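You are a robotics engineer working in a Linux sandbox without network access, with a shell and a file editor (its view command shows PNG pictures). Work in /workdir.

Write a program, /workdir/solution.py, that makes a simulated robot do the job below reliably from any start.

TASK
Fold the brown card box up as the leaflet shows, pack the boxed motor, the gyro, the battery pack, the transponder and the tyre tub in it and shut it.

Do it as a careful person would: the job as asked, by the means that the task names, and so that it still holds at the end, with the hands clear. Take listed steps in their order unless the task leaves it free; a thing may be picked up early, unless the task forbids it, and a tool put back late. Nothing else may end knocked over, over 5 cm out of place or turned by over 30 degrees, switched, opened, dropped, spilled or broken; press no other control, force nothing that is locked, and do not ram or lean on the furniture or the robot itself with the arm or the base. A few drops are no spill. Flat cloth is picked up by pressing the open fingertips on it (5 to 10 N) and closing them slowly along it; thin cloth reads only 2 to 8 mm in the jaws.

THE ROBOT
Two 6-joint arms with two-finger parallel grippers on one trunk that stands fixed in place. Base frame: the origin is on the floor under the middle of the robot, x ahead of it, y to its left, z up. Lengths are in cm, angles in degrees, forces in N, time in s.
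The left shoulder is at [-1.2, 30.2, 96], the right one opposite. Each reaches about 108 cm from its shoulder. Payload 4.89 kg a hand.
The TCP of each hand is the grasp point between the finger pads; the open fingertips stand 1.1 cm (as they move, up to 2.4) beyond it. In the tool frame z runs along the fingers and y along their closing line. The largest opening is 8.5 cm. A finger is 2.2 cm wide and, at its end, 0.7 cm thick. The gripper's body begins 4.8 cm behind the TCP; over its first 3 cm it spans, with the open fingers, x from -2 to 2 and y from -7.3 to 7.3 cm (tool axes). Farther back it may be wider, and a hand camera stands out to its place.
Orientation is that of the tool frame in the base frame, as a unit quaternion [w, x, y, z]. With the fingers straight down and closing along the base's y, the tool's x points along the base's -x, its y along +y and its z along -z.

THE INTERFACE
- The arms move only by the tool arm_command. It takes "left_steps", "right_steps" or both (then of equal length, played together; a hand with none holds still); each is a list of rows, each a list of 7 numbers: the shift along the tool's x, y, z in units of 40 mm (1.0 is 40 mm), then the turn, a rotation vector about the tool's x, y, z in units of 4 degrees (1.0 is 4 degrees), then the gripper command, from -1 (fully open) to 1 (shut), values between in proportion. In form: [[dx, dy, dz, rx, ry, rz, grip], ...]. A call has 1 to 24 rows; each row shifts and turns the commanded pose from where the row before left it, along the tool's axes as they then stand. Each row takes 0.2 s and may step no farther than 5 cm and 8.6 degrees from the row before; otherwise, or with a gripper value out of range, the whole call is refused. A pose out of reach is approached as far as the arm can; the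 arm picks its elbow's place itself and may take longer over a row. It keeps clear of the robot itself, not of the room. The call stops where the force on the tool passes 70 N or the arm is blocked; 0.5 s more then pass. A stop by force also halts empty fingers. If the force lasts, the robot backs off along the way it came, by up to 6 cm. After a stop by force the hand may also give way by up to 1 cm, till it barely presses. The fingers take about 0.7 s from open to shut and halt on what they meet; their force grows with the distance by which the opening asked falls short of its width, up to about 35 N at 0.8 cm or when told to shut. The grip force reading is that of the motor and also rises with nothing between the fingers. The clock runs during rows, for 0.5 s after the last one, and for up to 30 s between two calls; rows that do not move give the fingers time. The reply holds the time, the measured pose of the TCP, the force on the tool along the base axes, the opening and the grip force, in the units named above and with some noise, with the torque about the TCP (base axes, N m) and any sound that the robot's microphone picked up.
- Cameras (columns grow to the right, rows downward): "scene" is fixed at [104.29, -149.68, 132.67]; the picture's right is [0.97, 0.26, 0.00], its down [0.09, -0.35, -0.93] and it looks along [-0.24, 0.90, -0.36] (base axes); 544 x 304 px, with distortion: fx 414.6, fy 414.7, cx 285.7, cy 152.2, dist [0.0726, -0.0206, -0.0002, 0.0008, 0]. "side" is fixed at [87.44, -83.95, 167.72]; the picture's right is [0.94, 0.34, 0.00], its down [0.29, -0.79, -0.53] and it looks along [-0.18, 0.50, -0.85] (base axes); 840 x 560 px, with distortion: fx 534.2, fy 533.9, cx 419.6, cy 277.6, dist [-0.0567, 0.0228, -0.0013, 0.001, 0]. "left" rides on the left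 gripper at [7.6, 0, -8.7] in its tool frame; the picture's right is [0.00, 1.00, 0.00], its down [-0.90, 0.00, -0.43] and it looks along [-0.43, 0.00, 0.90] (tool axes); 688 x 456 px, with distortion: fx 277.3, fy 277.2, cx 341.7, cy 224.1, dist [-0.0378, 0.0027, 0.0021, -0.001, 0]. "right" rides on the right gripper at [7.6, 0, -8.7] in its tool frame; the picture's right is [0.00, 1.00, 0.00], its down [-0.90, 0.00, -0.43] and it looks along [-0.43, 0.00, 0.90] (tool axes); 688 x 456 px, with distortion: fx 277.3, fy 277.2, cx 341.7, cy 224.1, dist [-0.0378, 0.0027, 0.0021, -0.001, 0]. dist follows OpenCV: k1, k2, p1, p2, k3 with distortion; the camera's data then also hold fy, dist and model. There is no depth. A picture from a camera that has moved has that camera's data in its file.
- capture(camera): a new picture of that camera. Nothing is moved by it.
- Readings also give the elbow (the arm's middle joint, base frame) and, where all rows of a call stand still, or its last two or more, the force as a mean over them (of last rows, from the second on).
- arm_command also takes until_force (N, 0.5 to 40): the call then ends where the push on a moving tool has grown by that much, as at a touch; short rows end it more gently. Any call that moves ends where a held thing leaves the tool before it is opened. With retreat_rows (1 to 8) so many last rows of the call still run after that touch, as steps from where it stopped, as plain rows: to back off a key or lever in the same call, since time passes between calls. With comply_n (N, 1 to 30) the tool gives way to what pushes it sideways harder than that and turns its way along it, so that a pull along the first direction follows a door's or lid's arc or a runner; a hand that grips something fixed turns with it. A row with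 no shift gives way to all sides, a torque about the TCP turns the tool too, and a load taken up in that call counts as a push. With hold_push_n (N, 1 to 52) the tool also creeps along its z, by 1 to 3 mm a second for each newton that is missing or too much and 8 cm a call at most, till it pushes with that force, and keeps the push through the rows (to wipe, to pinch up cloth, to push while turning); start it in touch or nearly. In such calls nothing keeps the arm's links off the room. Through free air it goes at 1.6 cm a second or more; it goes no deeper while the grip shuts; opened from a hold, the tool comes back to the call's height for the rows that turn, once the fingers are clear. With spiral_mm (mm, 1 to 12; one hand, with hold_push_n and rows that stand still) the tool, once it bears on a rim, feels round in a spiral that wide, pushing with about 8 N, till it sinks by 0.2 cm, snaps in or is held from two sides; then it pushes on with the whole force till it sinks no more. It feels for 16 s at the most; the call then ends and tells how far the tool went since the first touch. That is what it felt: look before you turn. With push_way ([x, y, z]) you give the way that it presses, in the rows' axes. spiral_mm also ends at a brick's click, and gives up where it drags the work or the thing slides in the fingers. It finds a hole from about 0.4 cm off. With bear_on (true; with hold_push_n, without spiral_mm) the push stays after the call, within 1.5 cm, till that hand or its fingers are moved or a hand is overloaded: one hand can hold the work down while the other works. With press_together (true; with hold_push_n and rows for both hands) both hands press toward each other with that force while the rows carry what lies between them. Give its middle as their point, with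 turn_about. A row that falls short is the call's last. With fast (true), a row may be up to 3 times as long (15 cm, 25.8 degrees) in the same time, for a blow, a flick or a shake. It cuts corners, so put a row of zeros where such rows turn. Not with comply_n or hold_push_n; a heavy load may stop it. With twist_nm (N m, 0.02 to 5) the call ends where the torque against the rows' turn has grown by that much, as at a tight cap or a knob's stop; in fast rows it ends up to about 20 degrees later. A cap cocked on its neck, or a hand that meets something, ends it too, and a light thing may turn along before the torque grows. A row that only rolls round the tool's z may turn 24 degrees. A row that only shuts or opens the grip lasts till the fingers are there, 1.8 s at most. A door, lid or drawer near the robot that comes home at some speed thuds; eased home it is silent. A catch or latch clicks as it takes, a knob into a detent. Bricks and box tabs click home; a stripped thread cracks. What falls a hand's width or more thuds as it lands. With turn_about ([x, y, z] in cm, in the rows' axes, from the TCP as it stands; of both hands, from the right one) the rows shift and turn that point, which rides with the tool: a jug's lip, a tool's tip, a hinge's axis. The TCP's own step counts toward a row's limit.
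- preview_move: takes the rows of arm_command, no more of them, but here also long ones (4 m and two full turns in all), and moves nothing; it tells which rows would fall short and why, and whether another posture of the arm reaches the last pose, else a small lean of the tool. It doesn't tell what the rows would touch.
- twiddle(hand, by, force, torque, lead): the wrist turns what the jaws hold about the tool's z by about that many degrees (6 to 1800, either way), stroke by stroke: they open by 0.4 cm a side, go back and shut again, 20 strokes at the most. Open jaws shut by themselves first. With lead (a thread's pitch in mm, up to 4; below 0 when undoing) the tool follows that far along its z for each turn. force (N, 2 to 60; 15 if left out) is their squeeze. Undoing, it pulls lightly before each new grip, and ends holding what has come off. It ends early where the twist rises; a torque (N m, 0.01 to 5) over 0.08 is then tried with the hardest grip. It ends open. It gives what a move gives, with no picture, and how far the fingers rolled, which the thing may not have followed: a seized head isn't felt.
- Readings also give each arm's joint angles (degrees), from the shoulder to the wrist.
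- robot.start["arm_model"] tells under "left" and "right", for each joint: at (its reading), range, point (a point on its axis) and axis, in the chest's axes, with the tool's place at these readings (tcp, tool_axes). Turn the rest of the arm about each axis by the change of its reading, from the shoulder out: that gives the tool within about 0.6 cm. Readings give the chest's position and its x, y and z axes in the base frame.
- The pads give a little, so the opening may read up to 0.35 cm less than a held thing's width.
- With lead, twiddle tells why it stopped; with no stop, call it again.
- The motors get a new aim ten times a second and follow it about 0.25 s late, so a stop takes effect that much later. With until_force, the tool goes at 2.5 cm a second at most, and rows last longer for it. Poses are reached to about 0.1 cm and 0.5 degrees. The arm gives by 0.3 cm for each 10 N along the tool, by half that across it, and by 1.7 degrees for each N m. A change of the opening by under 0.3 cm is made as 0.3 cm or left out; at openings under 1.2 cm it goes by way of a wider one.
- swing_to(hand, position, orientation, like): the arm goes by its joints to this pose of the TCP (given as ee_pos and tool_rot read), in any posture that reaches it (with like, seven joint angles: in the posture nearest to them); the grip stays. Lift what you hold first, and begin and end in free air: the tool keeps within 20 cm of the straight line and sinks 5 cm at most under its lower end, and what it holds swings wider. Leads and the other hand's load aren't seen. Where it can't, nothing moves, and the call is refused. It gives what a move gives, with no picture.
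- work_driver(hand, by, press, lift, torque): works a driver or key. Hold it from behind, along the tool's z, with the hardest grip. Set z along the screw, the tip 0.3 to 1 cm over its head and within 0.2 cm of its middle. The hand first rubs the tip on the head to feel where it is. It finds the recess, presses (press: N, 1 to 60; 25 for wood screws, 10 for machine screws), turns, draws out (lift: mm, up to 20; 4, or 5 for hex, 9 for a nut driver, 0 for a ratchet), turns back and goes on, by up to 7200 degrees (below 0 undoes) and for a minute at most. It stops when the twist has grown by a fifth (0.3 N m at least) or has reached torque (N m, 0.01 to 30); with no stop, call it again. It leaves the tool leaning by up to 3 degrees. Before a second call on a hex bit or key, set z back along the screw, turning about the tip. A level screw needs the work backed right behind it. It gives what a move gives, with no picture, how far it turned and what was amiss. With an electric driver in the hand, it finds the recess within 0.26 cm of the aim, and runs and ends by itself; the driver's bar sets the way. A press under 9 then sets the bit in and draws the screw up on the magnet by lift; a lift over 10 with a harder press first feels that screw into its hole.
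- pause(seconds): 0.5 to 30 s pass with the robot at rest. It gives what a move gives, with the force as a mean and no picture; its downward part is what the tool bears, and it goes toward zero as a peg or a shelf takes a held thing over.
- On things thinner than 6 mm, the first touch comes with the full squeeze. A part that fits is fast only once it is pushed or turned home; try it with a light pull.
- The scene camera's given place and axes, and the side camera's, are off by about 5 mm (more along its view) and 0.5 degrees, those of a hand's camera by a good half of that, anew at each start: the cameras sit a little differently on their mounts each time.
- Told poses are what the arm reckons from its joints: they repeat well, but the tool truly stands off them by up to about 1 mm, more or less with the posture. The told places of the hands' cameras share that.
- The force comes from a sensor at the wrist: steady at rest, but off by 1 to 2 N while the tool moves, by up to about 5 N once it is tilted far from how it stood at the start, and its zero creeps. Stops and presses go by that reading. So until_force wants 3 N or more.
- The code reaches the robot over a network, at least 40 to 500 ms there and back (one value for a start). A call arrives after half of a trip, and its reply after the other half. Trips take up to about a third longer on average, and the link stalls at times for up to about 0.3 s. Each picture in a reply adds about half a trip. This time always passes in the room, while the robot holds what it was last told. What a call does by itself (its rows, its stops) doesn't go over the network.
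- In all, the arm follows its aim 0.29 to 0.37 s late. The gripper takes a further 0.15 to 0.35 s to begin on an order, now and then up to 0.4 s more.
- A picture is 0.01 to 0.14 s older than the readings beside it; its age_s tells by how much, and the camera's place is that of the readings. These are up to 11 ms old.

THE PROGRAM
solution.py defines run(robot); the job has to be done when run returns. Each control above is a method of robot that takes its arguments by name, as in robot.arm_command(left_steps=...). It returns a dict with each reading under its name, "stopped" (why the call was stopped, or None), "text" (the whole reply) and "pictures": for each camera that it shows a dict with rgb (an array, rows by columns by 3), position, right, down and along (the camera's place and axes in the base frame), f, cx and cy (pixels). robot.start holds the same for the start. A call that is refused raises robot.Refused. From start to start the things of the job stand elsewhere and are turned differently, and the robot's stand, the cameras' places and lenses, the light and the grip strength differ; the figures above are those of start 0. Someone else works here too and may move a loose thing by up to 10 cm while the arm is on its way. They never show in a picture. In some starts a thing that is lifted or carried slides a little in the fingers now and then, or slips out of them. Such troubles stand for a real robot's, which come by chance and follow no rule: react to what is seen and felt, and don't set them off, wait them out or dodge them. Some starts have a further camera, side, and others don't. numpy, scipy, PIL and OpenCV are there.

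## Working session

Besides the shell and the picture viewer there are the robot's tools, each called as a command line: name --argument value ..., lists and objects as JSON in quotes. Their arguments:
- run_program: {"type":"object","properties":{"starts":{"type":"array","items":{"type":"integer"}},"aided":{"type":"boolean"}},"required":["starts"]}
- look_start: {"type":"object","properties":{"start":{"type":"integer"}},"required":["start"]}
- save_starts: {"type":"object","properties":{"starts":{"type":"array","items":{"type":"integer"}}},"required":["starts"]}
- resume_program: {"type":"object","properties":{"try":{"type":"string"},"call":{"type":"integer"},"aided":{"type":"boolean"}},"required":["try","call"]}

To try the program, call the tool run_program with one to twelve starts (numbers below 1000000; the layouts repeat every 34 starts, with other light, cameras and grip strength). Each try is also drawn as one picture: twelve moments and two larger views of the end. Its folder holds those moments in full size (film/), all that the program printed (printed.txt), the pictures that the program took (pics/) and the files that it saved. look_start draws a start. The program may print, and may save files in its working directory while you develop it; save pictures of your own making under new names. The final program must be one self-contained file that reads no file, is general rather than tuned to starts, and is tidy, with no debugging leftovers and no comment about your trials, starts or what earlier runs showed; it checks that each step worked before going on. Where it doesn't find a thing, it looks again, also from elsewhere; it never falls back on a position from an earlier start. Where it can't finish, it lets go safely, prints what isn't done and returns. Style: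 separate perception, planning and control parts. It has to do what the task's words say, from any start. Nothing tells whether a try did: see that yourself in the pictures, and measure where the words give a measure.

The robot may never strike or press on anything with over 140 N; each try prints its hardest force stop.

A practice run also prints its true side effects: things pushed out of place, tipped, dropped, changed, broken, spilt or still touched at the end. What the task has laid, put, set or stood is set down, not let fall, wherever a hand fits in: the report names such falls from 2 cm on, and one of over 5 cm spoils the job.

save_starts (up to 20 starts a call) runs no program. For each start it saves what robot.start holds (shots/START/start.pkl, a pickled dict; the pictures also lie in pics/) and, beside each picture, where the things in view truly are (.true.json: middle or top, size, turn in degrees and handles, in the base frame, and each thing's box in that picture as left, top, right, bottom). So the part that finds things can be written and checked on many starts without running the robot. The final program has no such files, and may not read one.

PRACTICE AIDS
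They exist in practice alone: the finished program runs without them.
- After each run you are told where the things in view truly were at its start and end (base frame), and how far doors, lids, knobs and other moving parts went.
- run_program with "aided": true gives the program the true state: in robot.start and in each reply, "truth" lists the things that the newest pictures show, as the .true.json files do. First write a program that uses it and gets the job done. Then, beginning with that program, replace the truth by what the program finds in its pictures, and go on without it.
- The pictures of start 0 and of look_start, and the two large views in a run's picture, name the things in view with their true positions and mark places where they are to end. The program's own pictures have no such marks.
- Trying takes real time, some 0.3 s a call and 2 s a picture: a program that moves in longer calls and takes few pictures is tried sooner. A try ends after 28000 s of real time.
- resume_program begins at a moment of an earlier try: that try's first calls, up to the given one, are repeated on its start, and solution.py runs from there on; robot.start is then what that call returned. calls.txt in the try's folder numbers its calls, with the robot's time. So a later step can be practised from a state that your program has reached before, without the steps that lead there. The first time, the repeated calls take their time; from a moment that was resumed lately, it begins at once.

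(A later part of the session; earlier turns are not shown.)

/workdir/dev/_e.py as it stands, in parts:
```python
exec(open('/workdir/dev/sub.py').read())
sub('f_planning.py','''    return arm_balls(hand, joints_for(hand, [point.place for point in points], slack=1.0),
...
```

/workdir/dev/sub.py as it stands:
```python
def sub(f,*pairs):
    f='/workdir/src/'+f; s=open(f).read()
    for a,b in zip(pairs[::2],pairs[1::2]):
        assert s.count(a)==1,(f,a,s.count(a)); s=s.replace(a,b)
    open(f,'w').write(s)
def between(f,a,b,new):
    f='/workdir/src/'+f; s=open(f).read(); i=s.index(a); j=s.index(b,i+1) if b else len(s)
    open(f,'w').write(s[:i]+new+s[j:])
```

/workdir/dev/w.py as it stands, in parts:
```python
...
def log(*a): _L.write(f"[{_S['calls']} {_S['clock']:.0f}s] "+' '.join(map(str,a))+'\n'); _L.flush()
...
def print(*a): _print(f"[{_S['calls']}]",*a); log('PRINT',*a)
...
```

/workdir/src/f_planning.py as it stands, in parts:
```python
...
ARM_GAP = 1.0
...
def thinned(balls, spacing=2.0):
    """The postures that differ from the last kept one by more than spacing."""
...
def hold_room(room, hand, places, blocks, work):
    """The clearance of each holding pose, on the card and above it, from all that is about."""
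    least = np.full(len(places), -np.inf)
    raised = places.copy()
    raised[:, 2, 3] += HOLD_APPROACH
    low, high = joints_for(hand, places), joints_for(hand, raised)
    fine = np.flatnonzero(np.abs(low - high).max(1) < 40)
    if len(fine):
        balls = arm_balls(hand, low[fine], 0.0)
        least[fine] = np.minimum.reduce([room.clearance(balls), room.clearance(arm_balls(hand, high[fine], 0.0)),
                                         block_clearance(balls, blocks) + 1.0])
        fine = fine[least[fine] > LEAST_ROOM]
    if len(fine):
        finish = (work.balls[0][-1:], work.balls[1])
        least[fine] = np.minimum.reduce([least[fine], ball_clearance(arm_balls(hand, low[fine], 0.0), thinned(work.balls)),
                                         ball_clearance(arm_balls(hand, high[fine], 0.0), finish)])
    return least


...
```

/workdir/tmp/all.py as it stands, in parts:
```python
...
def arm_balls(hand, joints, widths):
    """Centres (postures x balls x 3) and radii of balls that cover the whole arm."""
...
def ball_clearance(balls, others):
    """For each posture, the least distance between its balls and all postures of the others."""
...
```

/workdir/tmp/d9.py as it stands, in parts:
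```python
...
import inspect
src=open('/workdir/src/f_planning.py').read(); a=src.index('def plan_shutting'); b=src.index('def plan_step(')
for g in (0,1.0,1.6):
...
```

```bash
cd /workdir; cat src/c_arm.py; grep -h "would meet" runs/0[6-9]*/log.txt | cut -c1-400 | sed 's/.*row [0-9]*: //' | sort | uniq | head -30
```

```text
# ======================================================================================
# Model of the arms and the room
# ======================================================================================

TABLE_HEIGHT = 74.0
OPEN = 8.5
PAD_HALF_WIDTH, FINGER_THICKNESS = 1.1, 0.7
UPPER_ARM, FOREARM, SHOULDER_SHIFT, WRIST_SHIFT, WRIST_LINK, TOOL_LENGTH = 42.5, 39.2, 13.8, 13.35, 10.0, 24.21
MIRROR = {"left": -1.0, "right": 1.0}
SHOULDER = {"left": np.array([6.0, 42.0, 96.0]), "right": np.array([6.0, -42.0, 96.0])}
JOINT_LOW = np.array([-120.0, -70.0, 16.0, -55.0, 14.0, -171.0])
JOINT_HIGH = np.array([120.0, 100.0, 143.0, 262.0, 164.0, 171.0])
JOINT_SLACK = np.array([8.0, 8.0, 17.0, 8.0, 5.0, 3.0])
FINGER_BALLS, CAMERA_BALL = 4, 19
CAMERA_PLACE, CLEAR_SIGHT = np.array([7.6, 0.0, -8.7]), 11.5


def other(hand):
    return HANDS[1 - HANDS.index(hand)]


def tip_length(width):
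    """How far the fingertips stand beyond the TCP at this opening."""
    return np.sqrt(5.715 ** 2 - (np.asarray(width) / 2 - 0.54) ** 2) - 3.25


@dataclass
class Waypoint:
    """A pose of the TCP with the opening of the fingers."""
    place: np.ndarray
    width: float

    def moved(self, motion):
        return Waypoint(motion @ self.place, self.width)

    def shifted(self, by):
        return Waypoint(shifted(self.place, by), self.width)

    def opened(self, width):
        return Waypoint(self.place, width)

    def drawn_back(self, by):
        return self.shifted(-by * self.place[:3, 2])

    def rolled(self):
        """The same grip with the two fingers changed over."""
        return Waypoint(self.place @ pose(np.zeros(3), turn(Z, 180)), self.width)


def fingertip_at(point, along, closing, width, finger=0):
    """Puts the end of one pad (finger 1 or -1), or the middle between them (0), at a point."""
    rotation = frame(along, closing)
    return Waypoint(pose(point - rotation @ [0, finger * width / 2, tip_length(width)], rotation), width)


def refined_together(paths, step, angle):
    """Paths of one length, with waypoints added in step so that none lies farther than step or angle from the last."""
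    results = [[path[0]] for path in paths]
    for index in range(len(paths[0]) - 1):
        legs = [path[index:index + 2] for path in paths]
        count = int(np.max([np.divide(gap(start.place, end.place), (step, angle)) for start, end in legs]) - 1e-6) + 1
        for result, (start, end) in zip(results, legs):
            result += [Waypoint(blend(start.place, end.place, share), start.width + share * (end.width - start.width))
                       for share in np.arange(1, count) / count] + [end]
    return results


def refined(path, step, angle):
    return refined_together([path], step, angle)[0]


def arm_plane(hand, swivel):
    """The way that the arm points, and the way from it to the robot's middle."""
    angle = MIRROR[hand] * swivel
    zero = np.zeros_like(angle)
    return (np.stack([cos(angle), sin(angle), zero], -1),
            MIRROR[hand] * np.stack([-sin(angle), cos(angle), zero], -1))


def arm_chain(hand, joints):
    """Points and directions along the arm, and the TCP's poses, for rows of six joint angles."""
    out, inward = arm_plane(hand, joints[:, 0])

    def pointing(angle):
        return out * sin(angle)[:, None] + Z * cos(angle)[:, None]

    pitch = joints[:, 1] + joints[:, 2] - joints[:, 3] + 90
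    link = pointing(pitch)
    elbow = SHOULDER[hand] + UPPER_ARM * pointing(joints[:, 1])
    wrist = elbow + FOREARM * pointing(joints[:, 1] + joints[:, 2])
    along = pointing(pitch + 90) * sin(joints[:, 4:5]) + inward * cos(joints[:, 4:5])
    roll = MIRROR[hand] * joints[:, 5:6]
    x_axis = -link * cos(roll) - np.cross(along, link) * sin(roll)
    places = np.tile(np.eye(4), (len(joints), 1, 1))
    places[:, :3, :3] = np.stack([x_axis, np.cross(along, x_axis), along], -1)
    places[:, :3, 3] = wrist + WRIST_SHIFT * inward + WRIST_LINK * link + TOOL_LENGTH * along
    return elbow, wrist, inward, link, places


def joints_for(hand, places, slack=0.0):
    """Joint angles for poses of the TCP; rows of NaN where the arm cannot work in comfort, or with slack 1, at all."""
    places = np.asarray(places)
    along = places[:, :3, 2]
    centre = places[:, :3, 3] - TOOL_LENGTH * along - SHOULDER[hand]
    with np.errstate(invalid="ignore"):
        aside = np.arcsin(WRIST_SHIFT / np.hypot(centre[:, 0], centre[:, 1]))
        swivel = np.degrees(MIRROR[hand] * np.arctan2(centre[:, 1], centre[:, 0]) - aside)
        out, inward = arm_plane(hand, swivel)
        pitch = np.degrees(np.arctan2((along * out).sum(1), along[:, 2])) - 90
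        link = out * sin(pitch)[:, None] + Z * cos(pitch)[:, None]
        wrist = centre - WRIST_LINK * link
        ahead, above = (wrist * out).sum(1), wrist[:, 2]
        straightness = (ahead ** 2 + above ** 2 - UPPER_ARM ** 2 - FOREARM ** 2) / (2 * UPPER_ARM * FOREARM)
        elbow = np.degrees(np.arccos(np.where(straightness < 1.04, np.minimum(straightness, 1), np.nan)))
        lift = np.degrees(np.arctan2(ahead, above)
                          - np.arctan2(FOREARM * sin(elbow), UPPER_ARM + FOREARM * cos(elbow)))
        x_axis = places[:, :3, 0]
        roll = np.arctan2(-(x_axis * np.cross(along, link)).sum(1), -(x_axis * link).sum(1))
        joints = np.stack([swivel, lift, elbow, (lift + elbow - pitch + 166.5) % 360 - 76.5,
                           np.degrees(np.arccos((along * inward).sum(1))),
                           MIRROR[hand] * np.degrees(roll)], -1)
        spare = np.minimum(joints - JOINT_LOW, JOINT_HIGH - joints) + slack * JOINT_SLACK
        fine = (spare > 0).all(1) & (ahead > 20 - 2 * slack)
    joints[~fine] = np.nan
    return joints


def gripper_balls(widths):
    """Balls in the tool frame that cover the gripper and its camera; the fingers come first."""
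    half, tip = widths / 2, tip_length(widths)
    knuckle, crank = (half + 1.7, tip - 5.2), (5.6 + 0.24 * half, -6.4 - 0.56 * half)
    paired = [(half + 0.5, tip - 1.0, 1.15), (half + 0.9, tip - 3.0, 1.4), (*knuckle, 1.7), (*crank, 1.3),
              ((knuckle[0] + crank[0]) / 2, (knuckle[1] + crank[1]) / 2, 1.5), (2.0, -7.2, 2.4)]
    balls = [(0, side * y, z, radius) for y, z, radius in paired for side in (1, -1)]
    balls += [(0, 0, z, 4.1) for z in (-11.5, -15.0, -19.5, -24.2, -28.0)]
    balls += [(-4.4, 0, -10.3, 2.6), (5.2, 0, -11.3, 1.4), (8.3, 0, -10.0, 2.3)]
    centres = np.stack([np.stack(np.broadcast_arrays(widths, *ball[:3])[1:], -1) for ball in balls], 1)
    return centres, np.array([ball[3] for ball in balls])


def arm_balls(hand, joints, widths):
    """Centres (postures x balls x 3) and radii of balls that cover the whole arm."""
    elbow, wrist, inward, link, places = arm_chain(hand, joints)
    local, radii = gripper_balls(np.broadcast_to(np.asarray(widths, float), len(joints)))
    gripper = np.einsum("nij,nkj->nki", places[:, :3, :3], local) + places[:, None, :3, 3]
    shoulder = np.broadcast_to(SHOULDER[hand], elbow.shape)
    links = [(wrist + WRIST_SHIFT * inward + at * link, 4.2) for at in (-2.5, 2.0, 6.0)]
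    links += [(wrist + at * inward, 4.3) for at in (-2.5, 3.0, 8.0)]
    links += [(wrist + share * (elbow - wrist), 4.6) for share in np.arange(0.14, 0.9, 0.14)]
    links += [(elbow + at * inward, 6.4) for at in (0.0, 6.0, 12.5, 18.7)]
    links += [(elbow + share * (shoulder - elbow) + SHOULDER_SHIFT * inward, 6.2) for share in (0.2, 0.4, 0.6, 0.8, 1.0)]
    links += [(shoulder, 8.0), (shoulder - 10 * Z, 8.0)]
    return (np.concatenate([gripper, np.stack([centre for centre, _ in links], 1)], 1),
            np.concatenate([radii, [radius for _, radius in links]]))


def block(place, low, high):
    """A cuboid given by two corners in the axes of place: its middle's pose and its half sizes."""
    low, high = np.asarray(low, float), np.asarray(high, float)
    return place @ pose((low + high) / 2), np.abs(high - low) / 2


def block_clearance(balls, blocks):
    """For each posture, the least distance between its balls and the blocks."""
    centres, radii = balls
    least = np.full(len(centres), np.inf)
    for place, half in blocks:
        outside = np.maximum(np.abs((centres - place[:3, 3]) @ place[:3, :3]) - half, 0)
        least = np.minimum(least, (np.sqrt((outside ** 2).sum(-1)) - radii).min(1))
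    return least


def ball_clearance(balls, others):
    """For each posture, the least distance between its balls and all postures of the others."""
    centres, radii = balls
    far, far_radii = others[0].reshape(-1, 3), np.tile(others[1], len(others[0]))
    least = []
    for part in np.array_split(centres, 1 + centres.size * len(far) // 6_000_000):
        squares = (part ** 2).sum(-1)[..., None] + (far ** 2).sum(-1) - 2 * part @ far.T
        least.append(((np.sqrt(np.maximum(squares, 0)) - far_radii).min(2) - radii).min(1))
    return np.concatenate(least)


@dataclass
class Room:
    """The table's frame has its origin at a front corner, x along the front edge and y toward the wall."""
    table: np.ndarray
    leaflet: np.ndarray

    LENGTH, DEPTH, WALL = 100.0, 50.0, 50.2
    LEAFLET_SIZE, LEAFLET_LEAN = (42.0, 30.4), 18.0

    @property
    def top(self):
        return self.table[2, 3]

    def inside(self, points):
        """How far points lie inside the rim of the table top."""
        x, y, _ = np.moveaxis(carry(np.linalg.inv(self.table), points), -1, 0)
        return np.minimum(np.minimum(x, self.LENGTH - x), np.minimum(y, self.DEPTH - y))

    def fixtures(self):
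        width, height = self.LEAFLET_SIZE
        sheet = self.leaflet @ pose(np.zeros(3), turn(X, -self.LEAFLET_LEAN))
        return [block(self.table, (-150, self.WALL, -100), (250, self.WALL + 50, 200)),
                block(sheet, (-width / 2, 0, 0), (width / 2, 15, height))]

    def slab(self):
        return block(self.table, (0, 0, -4), (self.LENGTH, self.DEPTH, 0))

    def clearance(self, balls):
        """The least distance of each posture from the wall, the leaflet, the table and the robot itself."""
        centres, radii = balls
        above_table = 3 * ((centres[:, FINGER_BALLS:, 2] - radii[FINGER_BALLS:]).min(1) - self.top)
        chest = [block(np.eye(4), (-11, -57, 60), (20, 57, 79.8))]
        ends = [0, 1, CAMERA_BALL]
        own_shoulder = np.linalg.norm(centres[:, ends, None] - centres[:, None, -3:], axis=-1) - radii[ends, None] - radii[-3:]
        return np.minimum.reduce([above_table, block_clearance(balls, self.fixtures()), own_shoulder.min((1, 2)) - 1.5,
                                  block_clearance((centres[:, :-2], radii[:-2]), chest)])


the arm would meet the other arm; short by 0.6 cm and 0.0 degrees) [-4.6, 39.3, 0.0, 83.9, 108.8, 85.9, -164.6] [54.1, 29.1, 0.0, 90.6, 130.2, 97.0, -56.9]
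the arm would meet the other arm; short by 0.9 cm and 0.0 degrees)
the arm would meet the other arm; short by 1.0 cm and 0.0 degrees)
the arm would meet the other arm; short by 1.0 cm and 0.0 degrees) [-4.4, 39.1, 0.0, 84.0, 108.3, 85.8, -165.7] [54.6, 29.4, 0.0, 90.8, 130.8, 97.5, -55.4]
the arm would meet the other arm; short by 1.1 cm and 1.0 degrees)
the arm would meet the other arm; short by 1.2 cm and 0.0 degrees) [-4.0, 38.7, 0.0, 85.0, 109.2, 86.2, -166.2] [55.2, 29.4, 0.0, 90.9, 130.7, 97.8, -54.0]
the arm would meet the other arm; short by 1.8 cm and 0.0 degrees)
the arm would meet the other arm; short by 1.8 cm and 4.0 degrees) [59.8, 51.3, 0.0, 59.1, 121.3, 126.2, -64.5] [6.0, -0.1, 0.0, 99.6, 95.5, 94.5, -24.5]
the arm would meet the other arm; short by 1.8 cm and 4.0 degrees) [59.8, 51.3, 0.0, 59.1, 121.3, 126.2, -64.5] [6.1, -0.1, 0.0, 99.6, 95.5, 94.5, -24.4]
the arm would meet the other arm; short by 2.0 cm and 4.0 degrees) [59.6, 51.3, 0.0, 59.2, 121.5, 126.1, -64.9] [6.1, 0.1, 0.0, 99.3, 95.4, 94.5, -24.8]
the arm would meet the other arm; short by 2.1 cm and 2.0 degrees)
the arm would meet the other arm; short by 3.4 cm and 3.0 degrees)
the arm would meet the other arm; short by 3.5 cm and 3.0 degrees)
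the arm would meet the other arm; short by 3.8 cm and 3.0 degrees)
the arm would meet the robot's body; short by 0.6 cm and 1.0 degrees) [14.8, 13.8, 0.0, 93.0, 98.6, 98.1, -44.6] [40.3, -8.0, 0.0, 126.1, 35.5, 108.2, 5.7]
the arm would meet the robot's body; short by 0.8 cm and 1.0 degrees) [14.7, 14.0, 0.0, 92.7, 98.3, 98.0, -44.5] [40.0, -7.9, 0.0, 126.2, 36.1, 108.5, 5.2]
the arm would meet the robot's body; short by 0.9 cm and 2.0 degrees) [19.8, -14.8, 0.0, 79.9, 64.9, 89.9, 0.3] [82.3, 3.8, 0.0, 78.7, 100.8, 108.0, -45.5]
the arm would meet the robot's body; short by 1.1 cm and 4.0 degrees) [19.8, -14.8, 0.0, 79.9, 64.9, 89.9, 0.3] [79.2, 2.7, 0.0, 77.8, 95.7, 104.6, -39.3]
the arm would meet the robot's body; short by 1.4 cm and 2.0 degrees) [14.9, 13.9, 0.0, 93.0, 98.8, 98.1, -44.4] [39.6, -8.2, 0.0, 126.4, 34.5, 108.7, 5.9]
the arm would meet the robot's body; short by 1.6 cm and 4.0 degrees) [49.9, -15.5, 0.0, 132.6, 50.7, 131.0, 30.1] [11.7, 27.4, 0.0, 72.9, 92.5, 98.4, -47.7]
the arm would meet the robot's body; short by 2.4 cm and 3.0 degrees) [0.0, -20.1, 0.0, 90.2, 70.1, 89.8, 0.0] [70.9, -15.3, 0.0, 95.6, 84.2, 116.4, 31.5]
the arm would meet the robot's body; short by 3.4 cm and 5.0 degrees)
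```

```bash
cd /workdir; cat > tmp/ck.py <<'P'
exec(open('/workdir/dev/ld.py').read())
import re,glob
for f in sorted(glob.glob('/workdir/runs/0[6-9]*/log.txt')):
    for l in open(f):
        m=re.search(r'would meet the other arm.*short by ([\d.]+) cm.*\[(.*)\] \[(.*)\]',l)
        if m:
            a,b=[np.array(eval('['+m.group(i)+']')) for i in (2,3)]
            A=arm_balls('left',np.array([[*a[:2],*a[3:]]]),0.0);B=arm_balls('right',np.array([[*b[:2],*b[3:]]]),3.0)
            D=np.linalg.norm(A[0][0][:,None]-B[0][0][None],axis=-1)-A[1][:,None]-B[1][None]
            idx=np.dstack(np.unravel_index(np.argsort(D,axis=None)[:4],D.shape))[0]
            print(f.split('/')[3],l[:12],m.group(1),[(int(i),int(j),round(D[i,j],1)) for i,j in idx])
P
python tmp/ck.py
```

```text
070_start23 [319 859s] T 1.8 [(19, 0, np.float64(1.6)), (23, 8, np.float64(2.2)), (23, 6, np.float64(2.5)), (19, 2, np.float64(2.6))]
070_start23 [352 940s] T 2.0 [(19, 0, np.float64(1.6)), (23, 8, np.float64(2.2)), (23, 6, np.float64(2.6)), (19, 2, np.float64(2.6))]
077_start23 [319 858s] T 1.8 [(19, 0, np.float64(1.6)), (23, 8, np.float64(2.2)), (23, 6, np.float64(2.5)), (19, 2, np.float64(2.6))]
091_start38 [557 1627s]  1.2 [(36, 16, np.float64(2.0)), (35, 16, np.float64(2.3)), (36, 15, np.float64(3.6)), (37, 16, np.float64(3.7))]
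091_start79 [488 1329s]  1.0 [(35, 16, np.float64(2.2)), (36, 16, np.float64(2.4)), (36, 15, np.float64(3.9)), (37, 15, np.float64(4.3))]
096_start402 [572 1623s]  0.6 [(35, 16, np.float64(2.0)), (36, 16, np.float64(2.8)), (36, 15, np.float64(4.1)), (37, 15, np.float64(4.8))]
```

```bash
cd /workdir; cat dev/both.sh; sed -n 1,200p dev/fake.py
```

```text
#!/bin/bash
# dev/both.sh "[layouts]" [save|load]
cd /workdir; python dev/fake.py "list($1)[::2]" $2 > tmp/f0.txt 2>&1 & python dev/fake.py "list($1)[1::2]" $2 > tmp/f1.txt 2>&1; wait
cat tmp/f0.txt tmp/f1.txt | sort -n | sed 's/Mishap: //g; s/cal4 //g' | cut -c1-${W:-220}
import sys,pickle,time,os; os.environ.setdefault('OMP_NUM_THREADS','1'); os.environ.setdefault('OPENBLAS_NUM_THREADS','1')
exec(open('/workdir/dev/ld.py').read())
class Fake:
    class Refused(Exception): pass
    def __init__(s,start):
        s.start=pickle.load(open(f'/workdir/shots/{start}/start.pkl','rb')); s.t=0; s.calls=0; s.pics=0; s.room=trueroom(start); t=truth(start)
        s.T={h:pose(s.start[h+'_ee_pos'],Rotation.from_quat(np.roll(s.start[h+'_tool_rot'],-1)).as_matrix()) for h in HANDS}
        s.w={h:8.5 for h in HANDS}; P=lambda n:pose([*t[n]['centre'][:2],74],turn(Z,t[n]['yaw']))
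        s.box=P('brown card box'); s.parts={p:P(p.name) for p in PARTS}; s.held={}; s.extra={h:np.zeros(3) for h in HANDS}; s.thick=0; s.sliding=None; s.log=[]
    def tip(s,h): return carry(s.T[h],tip_length(s.w[h])*Z)
    def rep(s,stopped=None):
        r=dict(stopped=stopped,text='',clock=s.t)
        for h,T in s.T.items():
            q=joints_for(h,[T],slack=1.5)[0]; assert not np.isnan(q).any(),(h,T)
            r.update({h+'_ee_pos':T[:3,3].copy(),h+'_tool_rot':np.roll(Rotation.from_matrix(T[:3,:3]).as_quat(),1),h+'_width':s.held[h][2] if h in s.held else s.w[h],
              h+'_force':[0,0,0],h+'_joint angles':[*q[:2],0,*q[2:]],h+'_grasp_force':0})
        return r
    def arm_command(s,left_steps=None,right_steps=None,until_force=None,**kw):
        s.calls+=1
        for h,rows in(('left',left_steps),('right',right_steps)):
            if not rows: continue
            assert len(rows)<=24
            for r in rows:
                r=np.array(r); assert np.linalg.norm(r[:3])*4<=5 and np.linalg.norm(r[3:6])*4<=8.6,r
                if until_force==4 and r is not None and s.held.get(h,[0])[0] and (s.T[h]@s.held[h][1])[2,3]<74.2: break
                s.T[h]=s.T[h]@pose(r[:3]*4,Rotation.from_rotvec(np.radians(r[3:6]*4)).as_matrix()); s.w[h]=(1-r[6])*4.25
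                if h in s.held and s.w[h]>.5:
                    p,M,_=s.held.pop(h)
                    if p: Q=s.T[h]@M; s.parts[p]=pose([*Q[:2,3],74],turn(Z,bearing(Q[:3,0])))
                elif h not in s.held and s.w[h]<.1:
                    for p,Q in s.parts.items():
                        if np.linalg.norm(s.tip(h)-Q[:3,3]-Z)<2.2: s.held[h]=(p,np.linalg.inv(s.T[h])@Q,3.)
                    b=carry(np.linalg.inv(s.box),s.tip(h))
                    if np.linalg.norm(b[:2]-(0,-7.3))<.9 and b[2]<3.2: s.held[h]=(None,None,.93)
            n=len(rows)
        s.t+=.2*n+.8
        return s.rep("force" if until_force and until_force<6 else None)
    def capture(s,camera): s.pics+=1; return dict(text='',pictures={camera:None})
def fake_run(start,mode=""):
    f=Fake(start); saved=dict(m.__dict__); J=m.Job; H=m.Hands; keep=(J.slide,J.carry_out,J.take_up,H.lift_edge,m.Arms.press); log=f.log
    class Pic:
        def __init__(s,c,*a): s.camera=c
    m.Picture=Pic; m.find_room=lambda p:f.room; m.find_leaflet=lambda *a:f.room.leaflet
    m.find_box=lambda p,r,last=None:(last.at(f.box) if last else Box(f.box)) if p else None; m.track_box=lambda p,r,b:b.at(f.box); m.has_moved=lambda *a:False; m.calibrate=lambda p,r,b,mo:(log.append(f'cal{len(p)}') or b,True)
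    m.find_part=lambda p,r,b,part,*a:f.parts[part] if p else None; m.fold_state=lambda p,r,b,n,o:{k:b.folds[k] for k in o[0]}
    m.usual_warmths=lambda *a:{}; H.lift_edge=lambda s,h,c,place,*a:(place,True); m.Arms.press=lambda *a,**k:True
    def slide(s,sl):
        a,b=sl.path[1].place,sl.path[-2].place; M=b@np.linalg.inv(a); old=f.box
        new=M@f.box if s.box.is_locked else pose(f.box[:3,3]+.74*(b-a)[:3,3],turn(Z,.38*bearing(M[:3,0]))@f.box[:3,:3])
        def fb(p,r,last=None): f.box=new; return last.at(new) if p else None
        m.find_box=fb; keep[0](s,sl); r=rel(f.room.table,new); log.append(f'S{sl.hand[0]}{r[0]:.0f},{r[1]:.0f},{wrapped(r[2]-90):.0f}')
    def move_part(s,t):
        into_box=t.goal[2,3]>74.1
        r=rel(f.room.table,t.goal); lean=np.degrees(np.arccos(-t.grasp.place[2,2]))
        log.append(f"{t.part.name[:3]}{t.hand[0].upper()}{lean:.0f}h{t.height:.0f}"+('@%.0f,%.0f,%.0f'%tuple(rel(f.box,t.goal)*(1,1,1/90)) if into_box else f'>{r[0]:.0f},{r[1]:.0f}')); keep[1](s,t)
    dr=H.drag
    def drag(s,h,path,force,step):
        dr(s,h,path,force,step)
        if force==DRAG_FORCE:
            p=min(f.parts,key=lambda p:np.linalg.norm(f.parts[p][:3,3]-path[0].place[:3,3])); f.parts[p]=shifted(f.parts[p],.7*(path[-1].place-path[0].place)[:3,3])
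            log.append(f"D{p.name[:3]}{h[0]}{np.degrees(np.arccos(-path[0].place[2,2])):.0f}>%.0f,%.0f"%tuple(rel(f.room.table,f.parts[p])[:2]))
    H.drag=drag
    def take_up(s,st):
        t=keep[2](s,st); log.append(t.hand[0]+'%.0f'%(np.degrees(np.arccos(min(1,-t.hold.place[2,2])))/10)); return t
    J.slide,J.carry_out,J.take_up=slide,move_part,take_up
    m.print=lambda t:log.append('['+t[:90]+']') if 'folded, p' not in t else log.append('OK')
    t=time.time(); pn,ini,si=J.pack_next,J.__init__,J.settle_in; fn=f'/workdir/tmp/pk{start}.pkl'
    if mode=='save':
        def pack_next(s):
            pickle.dump((f.T,f.w,f.box,{p.name:q for p,q in f.parts.items()},s.box.folds),open(fn,'wb')); raise SystemExit
        J.pack_next=pack_next
    if mode=='load':
        f.T,f.w,f.box,parts,folds=pickle.load(open(fn,'rb')); f.parts={p:parts[p.name] for p in PARTS}; f.start.update(f.rep())
        def init(s,r): ini(s,r); s.box=Box(f.box,folds); s.loose=dict(f.parts); s.steps=list(m.CLOSING)
        J.__init__=init; J.settle_in=lambda s:None
    try: m.run(f)
    except SystemExit: pass
    finally:
        J.pack_next,J.__init__,J.settle_in=pn,ini,si; log[:]=[x for i,x in enumerate(log) if x not in log[max(0,i-2):i] or len(x)<4]
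        H.drag=dr; J.slide,J.carry_out,J.take_up,H.lift_edge,m.Arms.press=keep; m.__dict__.update(saved)
        print(start,' '.join(log),f'| sim {f.t:.0f} calls {f.calls} pics {f.pics} cpu {time.time()-t:.0f}',flush=True)
if __name__=='__main__':
    for a in eval(sys.argv[1]): fake_run(a,*sys.argv[2:])
```

```bash
cd /workdir; cat src/f_planning_places.py
```

```text
# ======================================================================================
# Planning: where the box and the parts go
# ======================================================================================

PART_REACH = 3.0
TABLE_FRICTION = 0.5
DRAG_LENGTH, SWEEP_LENGTH, SWEEP_HEIGHT = 5.0, 13.0, 5.5
SLOTS = [(4.1, 3.4), (4.1, -2.4), (-1.2, 3.4), (-1.2, -2.4)]
ROUND_SLOT = (-5.8, 0.5)
STOWAGE = ((-8.3, -5.6), (8.3, 6.9))


def clear_of_fixtures(room, box, places):
    """For each place, how far the card would keep from the leaflet and the wall."""
    rim = box.at(np.eye(4)).rim()[::2]
    return block_clearance((rim @ np.swapaxes(places[:, :3, :3], 1, 2) + places[:, None, :3, 3], 0.0), room.fixtures())


def lies_safely(room, places):
    """For each place, whether the box's floor and lid would lie well on the table."""
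    return np.min([room.inside(places[:, :3] @ (0, y, 0, 1)) for y in (-WALL_Y, LID_Y, (LID_Y + FLAP_Y) / 2)], 0) > 4.0


def ease_of(room, places, path):
    """For each place of the box, how much room and joint travel the better hand has left along the path."""
    keys = path[::max(1, len(path) // 9)] + path[-1:]
    best = np.full(len(places), -np.inf)
    for hand, rolled in itertools.product(HANDS, (False, True)):
        poses = places[:, None] @ np.array([point.place for point in placed(keys, np.eye(4), rolled)])
        joints = joints_for(hand, poses.reshape(-1, 4, 4)).reshape(len(places), len(keys), 6)
        fine = np.flatnonzero(np.isfinite(joints).all((1, 2)) & (np.ptp(joints[..., 5], axis=1) < 200) & (best < 5))
        if len(fine):
            balls = arm_balls(hand, joints[fine].reshape(-1, 6), np.tile([point.width for point in keys], len(fine)))
            travel = np.minimum(joints[fine] - JOINT_LOW, JOINT_HIGH - joints[fine]).min((1, 2))
            best[fine] = np.maximum(best[fine], np.minimum(room.clearance(balls).reshape(len(fine), -1).min(1), travel / 4))
    return best


def plan_steps(room, box, steps, hitches):
    """The space that the hands take for all the steps, or None if one of them cannot be done here.

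    hitches counts how often each step could not be done at other places; the likeliest to fail are tried first.
    """
    boxes = dict(zip(steps, itertools.accumulate(steps, lambda before, step: before.folded(step.result), initial=box)))
    taken = []
    for step in sorted(steps, key=lambda step: -hitches[step]):
        team = plan_step(room, boxes[step], step)
        if team is None:
            hitches[step] += 1
            return None
        taken.append(team.balls)
    return joined(*taken)


def plan_place(room, box, steps):
    """A place for the box with room for the steps, not far from where it is, and the space that they take; or None."""
    facing = bearing(box.place[:3, 0]) - bearing(room.table[:3, 0])
    grid = np.array(list(itertools.product(np.arange(14.0, 84, 2), np.arange(6.0, 28, 1.5), facing + np.arange(-65, 66, 5))))
    places = np.array([box.place, *(moved_on_table(room.table, change) for change in grid)])
    costs = np.r_[-1.0, (np.linalg.norm(places[1:, :3, 3] - box.place[:3, 3], axis=1) + np.abs(grid[:, 2] - facing) / 2) / 25]
    places, costs = (column[lies_safely(room, places)] for column in (places, costs))
    ease = np.minimum(clear_of_fixtures(room, box, places), 5.0)
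    for path in [step.path for step in steps[::-1]] + (list(tuck_strokes(WALL_LEANS[0])) if SHUTTING in steps else []):
        places, costs, ease = (column[ease > LEAST_ROOM + 0.4] for column in (places, costs, ease))
        ease = np.minimum(ease, ease_of(room, places, path))
    tried, hitches = [], Counter()
    for place in (places[index] for index in np.argsort(costs - ease) if ease[index] > LEAST_ROOM + 0.4):
        if len(tried) < 50 and all(not is_near(place, earlier, 3, 7) for earlier in tried):
            tried.append(place)
            taken = plan_steps(room, box.at(place), steps, hitches)
            if taken:
                return place, taken
    return None


def finger_turn(start, end):
    """Card that is slid by pressing on it lags behind the fingers, so they turn farther than it should."""
    return np.clip(2.2 * turn_between(start, end)[2], -50, 50)


def plan_route(room, box, goal):
    """Places along which the box slides to the goal, drawn away from the leaflet on the way if need be.

    Card that is slid by pressing on it turns only while it moves, so it goes to and fro if the way is short.
    """
    along, back = room.table[:3, :2].T
    missing = abs(finger_turn(box.place, goal)) / 1.5 - gap(box.place, goal)[0]
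    strokes = 0 if box.is_locked else int(max(0.0, missing) / 10 + 0.8)
    shares = np.linspace(0, 1, 4 * max(strokes, 2) + 1)
    sway = np.copysign(3.0, (goal - box.place)[:3, 3] @ along) * sin(360 * strokes * shares)
    routes = [np.array([shifted(blend(box.place, goal, share), aside * along - detour * sin(180 * share ** 0.6) * back)
                        for share, aside in zip(shares, sway)]) for detour in (0, 3, 6)]
    return max(routes, key=lambda route: min(clear_of_fixtures(room, box, route[1:]).min(), 1.0)
               - 9 * (not lies_safely(room, route[1:]).all()))


def slide_paths(box, route):
    """Paths of a hand that takes the box along the route: by its front wall, or else by pressing on its floor."""
    if box.is_locked:
        grip = FRONT_CREASE.pad((0.15, 2.8), 0, 1.0).opened(3.0)
        return [[(grip.rolled() if rolled else grip).moved(place) for place in route] for rolled in (False, True)]
    angles = np.linspace(-0.5, 0.5, len(route)) * finger_turn(route[0], route[-1])
    return [[fingertip_at(place[:3, 3] + CARD * Z, -Z, turn(Z, start + angle) @ box.place[:3, 0], OPEN)
             for place, angle in zip(route, angles)] for start in range(0, 360, 180 if box.folds else 45)]


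def plan_slide(room, box, route):
    """The sweep of the hand that slides the box, from above its start to above its end, or None."""
    sweeps = [sweep_of(room, hand, [path[0].shifted(HOLD_APPROACH * Z), *path, path[-1].shifted(HOLD_APPROACH * Z)])
              for path in slide_paths(box, route) for hand in HANDS]
    return max((sweep for sweep in sweeps if sweep and sweep.room > LEAST_ROOM), key=lambda sweep: sweep.room, default=None)


def card_balls(box, places):
    """Balls that cover the card at these places."""
    dots = box.at(np.eye(4)).dots()
    return np.array([carry(place, dots) for place in places]), np.full(len(dots), 1.5)


def room_around(points, taken):
    """How far a part at each of the points would keep from the space taken."""
    points, (centres, radii) = np.reshape(points, (-1, 1, 3)) + Z, joined(taken)
    low = centres[0, :, 2] - radii < points[..., 2].max() + 8
    return ball_clearance((points, np.array([PART_REACH])), (centres[:, low], radii[low]))


def parking_places(room, start, near, taken, others):
    """Free places on the table, with their costs, near a point; the best are those that a hand reaches straight down."""
    spots = carry(room.table, list(itertools.product(np.arange(5.0, 96, 2), np.arange(5.0, 46, 2), [0])))
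    free = np.minimum(room_around(spots, taken), block_clearance((spots[:, None], PART_REACH), room.fixtures()))
    for place in others:
        free = np.minimum(free, np.linalg.norm(spots - place[:3, 3], axis=1) - 2 * PART_REACH)
    upright = np.array([pose(spot) for spot in spots])
    ease, leaning = (np.min([ease_of(room, upright, [fingertip_at(up * Z, along, closing, 5.0) for up in (0.5, 9)])
                             for closing in (X, Y)], 0) for along in (-Z, 0.6 * X - Z))
    costs = (np.linalg.norm(spots - near, axis=1) / 25 - np.minimum(free, 5.0)
             + np.where(ease > LEAST_ROOM, -0.3 * np.minimum(ease, 3.0), 4.0))
    picked = []
    for index in np.argsort(costs):
        if free[index] > 1.5 and max(ease[index], leaning[index]) > LEAST_ROOM and len(picked) < 12 and all(
                np.linalg.norm(spots[index] - spots[earlier]) > 4 for earlier in picked):
            picked.append(index)
    return [(costs[index] + abs(angle) / 200, pose(spots[index], turn(Z, angle) @ start[:3, :3]))
            for index in picked for angle in range(-135, 181, 45)]


def stowage_room(part, place):
    """How far a part at this place in the box's frame keeps from where the wings and the flap come down."""
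    points = carry(place, part.waist)[:, :2]
    return min((points - STOWAGE[0]).min(), (STOWAGE[1] - points).min())


def off_slot(part, place):
    """How far a part at this place in the box's frame is off the slots, which leave room for all."""
    if part.is_round:
        return np.linalg.norm(place[:2, 3] - ROUND_SLOT)
    return np.linalg.norm(place[:2, 3] - SLOTS, axis=1).min() + 2 * abs(place[0, 0])


def slot_places(room, box, part, leeway):
    """Places in the box for a part, within leeway of a slot, with their costs; those by the side wall go first."""
    others = box.at(np.eye(4)).load_blocks(without=part)
    spots = [*SLOTS, ROUND_SLOT, *itertools.product(np.arange(-6.2, 6.3, 0.4), np.arange(-3.9, 5.2, 0.6))]
    choices = []
    for spot, angle in itertools.product(spots, (90,) if part.is_round else (90, 0)):
        place = pose((*spot, CARD), turn(Z, angle))
        free = min(stowage_room(part, place) + 0.4, block_clearance((carry(place, part.waist)[None], 0.0), others)[0])
        if off_slot(part, place) < leeway and free > 0.6 and room.inside(carry(box.place, place[:3, 3])) > 0.5:
            choices.append((off_slot(part, place) - 4 * min(free, 1.0) + 1.5 * (spot[0] < 1.5), place))
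    picked = []
    for cost, place in sorted(choices, key=lambda choice: choice[0]):
        if len(picked) < 14 and not any(is_near(place, earlier, 1.5, 45) for _, earlier in picked):
            picked.append((cost, place))
    return [(cost, box.place @ place @ pose(np.zeros(3), turn(Z, angle)))
            for cost, place in picked for angle in range(0, 360, 30 if part.is_round else 180)]


def grasp_on(part, angle, lean, depth=np.inf):
    """The fingers close along angle, and reach no farther than depth beyond the part's near end."""
    closing, ahead = heading(angle), np.copysign(1, lean) * heading(angle + 90)
    half_length = part.size[0 if abs(sin(angle)) > 0.7 else 1] / 2
    reach, lean = min(0.8 * abs(sin(lean)), depth - half_length), abs(lean)
    sides = part.waist[part.waist @ ahead < reach + 2.6] @ closing
    tip = reach * ahead + (sides.min() + sides.max()) / 2 * closing + (0.75 + 0.8 * sin(lean)) * Z
    return fingertip_at(tip, ahead * sin(lean) - Z * cos(lean), closing, np.ptp(sides))


def grasps_on(part, rough=False):
    """The ways to hold a part, in its frame, with their costs; rough ones reach farther, but may turn it."""
    angles = range(0, 360, 30 if part.is_round else 90)
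    grasps = [(abs(lean) / 30, grasp_on(part, angle, lean)) for angle in angles for lean in (0, 15, -15, 30, -30, 44, -44, 56, -56)]
    for angle, twist, lean, depth in itertools.product(angles, (0, 12, -12, 24, -24), (44, -44, 56, -56), (2.0, 1.3)):
        if rough and not (part.is_round and (twist or depth < 2)):
            grasps.append((5 - depth + abs(twist) / 12 + abs(lean) / 30, grasp_on(part, angle + twist, lean, depth)))
    return [(cost + (grasp.width > part.size[1] + 1), grasp) for cost, grasp in grasps]


@dataclass
class Transfer:
    """A hand's grasp on a part, in the part's frame, and how it takes the part from start to goal."""
    part: Part
    hand: str
    grasp: Waypoint
    spare: float
    start: np.ndarray
    goal: np.ndarray
    height: float = 0.0

    def approach(self):
        around = self.grasp.moved(self.start).opened(self.grasp.width + self.spare)
        return [around.drawn_back(4.0).shifted(5 * Z), around.drawn_back(1.0).shifted(2.5 * Z), around]

    def carriage(self):
        ends = [self.grasp.moved(place) for place in (self.start, self.goal)]
        return [ends[0], *(end.shifted(self.height * Z) for end in ends), ends[1]]

    def retreat(self):
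        loose = self.grasp.moved(self.goal).opened(self.grasp.width + 0.9)
        return [loose, loose.shifted(HOLD_APPROACH * Z)]


def plan_transfers(room, part, start, goals, blocks, rough=False):
    """Yields ways to take the part from start to one of the goals, which come with costs; the cheapest first."""
    def passes_over(transfer):
        corners = carry(np.linalg.inv(transfer.grasp.place), part.corners)
        high = np.array([carry(point.place, corners) for point in refined(transfer.carriage()[1:3], 1.0, 12)])
        return block_clearance((high, 0.0), blocks + room.fixtures()).min() > 1.8

    choices = []
    for hand, (cost, grasp) in itertools.product(HANDS, grasps_on(part, rough) if goals else []):
        takes = (Transfer(part, hand, grasp, spare, start, start) for spare in (2.6, 1.4))
        take = next((take for take in takes if is_clear(room, hand, take.approach(), blocks)), None)
        if take:
            ends = joints_for(hand, [goal @ grasp.place for _, goal in goals])
            choices += [(cost - take.spare / 2 + more + gap(start, goal)[1] / 300, replace(take, goal=goal))
                        for (more, goal), end in zip(goals, ends) if np.isfinite(end).all()]
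    for _, transfer in sorted(choices, key=lambda choice: choice[0])[:1500]:
        if is_clear(room, transfer.hand, transfer.retreat(), blocks):
            lifts = filter(passes_over, (replace(transfer, height=height) for height in (5.0, 8.5, 13.0, 18.0)))
            yield from itertools.islice((lift for lift in lifts if is_clear(room, lift.hand, lift.carriage(), blocks)), 1)


def corrected(room, transfer, seen, blocks):
    """The transfer made to begin where the part is seen, as nearly as the arm can follow; or None."""
    starts = (seen, pose(seen[:3, 3], transfer.start[:3, :3]), transfer.start)
    for start in starts if is_near(seen, transfer.start, 2.0, 20.0) else ():
        change = replace(transfer, start=start)
        if is_near(start, seen, 0.5, 9.0) and is_clear(room, change.hand, change.approach() + change.carriage(), blocks, 0.4):
            return change
    return None


def plan_fetchings(room, part, start, stops, goals, blocks):
    """Yields ways to take the part to one of the stops, from which it can then be taken on to one of the goals."""
    leads_on = {}
    for transfer in plan_transfers(room, part, start, stops if goals else [], blocks, rough=True):
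        stop = transfer.goal[:3, 3 if part.is_round else slice(4)].tobytes()
        if stop not in leads_on:
            leads_on[stop] = next(plan_transfers(room, part, transfer.goal, goals, blocks), None)
        if leads_on[stop]:
            yield transfer


def homeward(room, place):
    """The bearing from a place to the front half of the table's middle."""
    return bearing(carry(room.table, (Room.LENGTH / 2, 10, 0)) - place[:3, 3])


def can_take(room, part, place):
    """Whether a hand could get its fingers round the part, if it lay alone."""
    takes = (Transfer(part, hand, grasp, 1.4, place, place) for _, grasp in grasps_on(part, rough=True) for hand in HANDS)
    return any(is_clear(room, take.hand, take.approach(), []) for take in takes)


def touches_on(room, hand, point):
    """The poses in which the hand best presses on a far point with the edge of its shut fingers, with their costs."""
    ways = bearing(SHOULDER[hand] - point) + np.arange(-92, 93, 4)
    touches = [standing_on(point - (FINGER_THICKNESS if roll % 180 else PAD_HALF_WIDTH) * cos(lean) * heading(way), lean, way, roll)
               for lean, way, roll in itertools.product(range(32, 69, 6), ways, range(0, 360, 90))]
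    joints = joints_for(hand, [touch.place for touch in touches], slack=0.5)
    fine = np.flatnonzero(np.isfinite(joints[:, 0]))
    rooms = room.clearance(arm_balls(hand, joints[fine], 0.0)) if len(fine) else []
    choices = [(-min(least, 2.0) - min(joints[index, 2], 20) / 15, touches[index]) for index, least in zip(fine, rooms) if least > 0]
    return sorted(choices, key=lambda choice: choice[0])[:6]


def plan_drag(room, part, start, blocks, most_tipping=np.inf):
    """A hand and the path on which its fingertips press on the part and draw it nearer, or None.

    The part tips if the push of the fingers meets the table outside its foot; tipping is by how much it does.
    """
    half, ways, choices = np.array(part.size[:2]) / 2, [], []
    for aside in range(-90, 91, 15):
        way = heading(homeward(room, start) + aside)
        end = shifted(start, DRAG_LENGTH * way)
        if block_clearance((carry(end, part.waist)[None], 0.0), blocks + room.fixtures())[0] > 1.0:
            ways.append((-1.5 * (can_take(room, part, end) + cos(aside)), way))
    for hand, side in itertools.product(HANDS, itertools.product((-1, 0, 1), repeat=2)):
        spot = (half - 0.7) * side / (np.hypot(*side) if part.is_round and any(side) else 1)
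        touches = touches_on(room, hand, carry(start, (*spot, part.size[2])))
        for (cost, touch), (more, way) in itertools.product(touches, ways):
            tipping = np.max(np.abs(spot + TABLE_FRICTION * part.size[2] * (way @ start[:3, :2])) - half)
            if tipping < most_tipping:
                choices.append((cost + more + 3 * max(tipping, -0.7), hand, touch, DRAG_LENGTH * way))
    for _, hand, touch, way in sorted(choices, key=lambda choice: choice[0]):
        path = [touch.drawn_back(3.0).shifted(4 * Z), touch.shifted(Z), touch, touch.shifted(way), touch.shifted(way + 4 * Z)]
        if is_clear(room, hand, path, blocks, slack=0.5):
            return hand, path
    return None


def is_in_reach(room, part, place):
    """Whether a hand could take the part or draw it nearer without tipping it, if it lay alone."""
    return can_take(room, part, place) or bool(plan_drag(room, part, place, [], most_tipping=-0.4))


def plan_sweeping(room, box, start, blocks):
    """How a hand lifts the empty box, tilts it, sweeps a far part nearer with one wing and sets it back; or None."""
    raised, shares = shifted(box.place, SWEEP_HEIGHT * Z), np.linspace(0, 1, 9)
    for aside, sign, roll, pitch, detour in itertools.product(
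            sorted(range(-70, 71, 5), key=abs), SIDES.values(), (35, 45, 55), (16, 12, 8), (6, 12, 18)):
        push = heading(homeward(room, start) + aside)
        tilt = frame(Z, np.cross(Z, sign * push)) @ turn(Y, sign * roll) @ turn(X, -pitch)
        behind = pose(start[:3, 3] - (PART_REACH + 2.5) * push + 0.8 * Z - tilt @ (sign * WING_X, WING_MIDDLE + 1.5, 0), tilt)
        swept = shifted(behind, SWEEP_LENGTH * turn(Z, -np.clip(aside, -20, 20)) @ push)
        flight = np.array([*(shifted(blend(raised, shifted(behind, SWEEP_HEIGHT * Z), share),
                                     -detour * sin(180 * share) * room.table[:3, 1]) for share in shares),
                           behind, blend(behind, swept, 0.5), swept])
        card = card_balls(box, flight)
        if clear_of_fixtures(room, box, flight).min() > 1.8 and block_clearance(card, blocks).min() > -1.0:
            slide = plan_slide(room, box, [box.place, *flight, *flight[-2::-1], box.place])
            if slide and slide.room > 1.5:
                return replace(slide, balls=joined(slide.balls, card))
    return None
```

```bash
cd /workdir; python - <<'P'
exec(open('/workdir/dev/sub.py').read())
sub('f_planning.py', """        least[fine] = np.minimum.reduce([least[fine], ball_clearance(arm_balls(hand, low[fine], 0.0), thinned(work.balls)),
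                                         ball_clearance(arm_balls(hand, high[fine], 0.0), finish)])
""", """        apart = np.minimum(ball_clearance(arm_balls(hand, low[fine], 0.0), thinned(work.balls)),
                           ball_clearance(arm_balls(hand, high[fine], 0.0), finish))
        least[fine] = np.minimum(least[fine], apart - ARM_GAP)
""")
P
ls shots | head -80 | tr '\n' ' '; (time W=200 dev/both.sh "range(34)") > tmp/all.txt 2>&1; cat tmp/all.txt
```

```text
0 1 10 11 12 13 14 15 16 17 18 19 2 20 21 22 23 24 25 26 27 28 29 3 30 31 32 33 4 400 401 402 403 404 405 406 407 408 409 410 411 412 413 414 415 416 417 418 419 420 421 422 423 424 425 426 427 428 429 430 431 432 433 434 436 446 453 468 470 477 479 480 485 487 492 499 5 502 504 511 
Still running in the background as job /tmp/bash_jobs.1000/2cf05e607fda (pid 17485).
```

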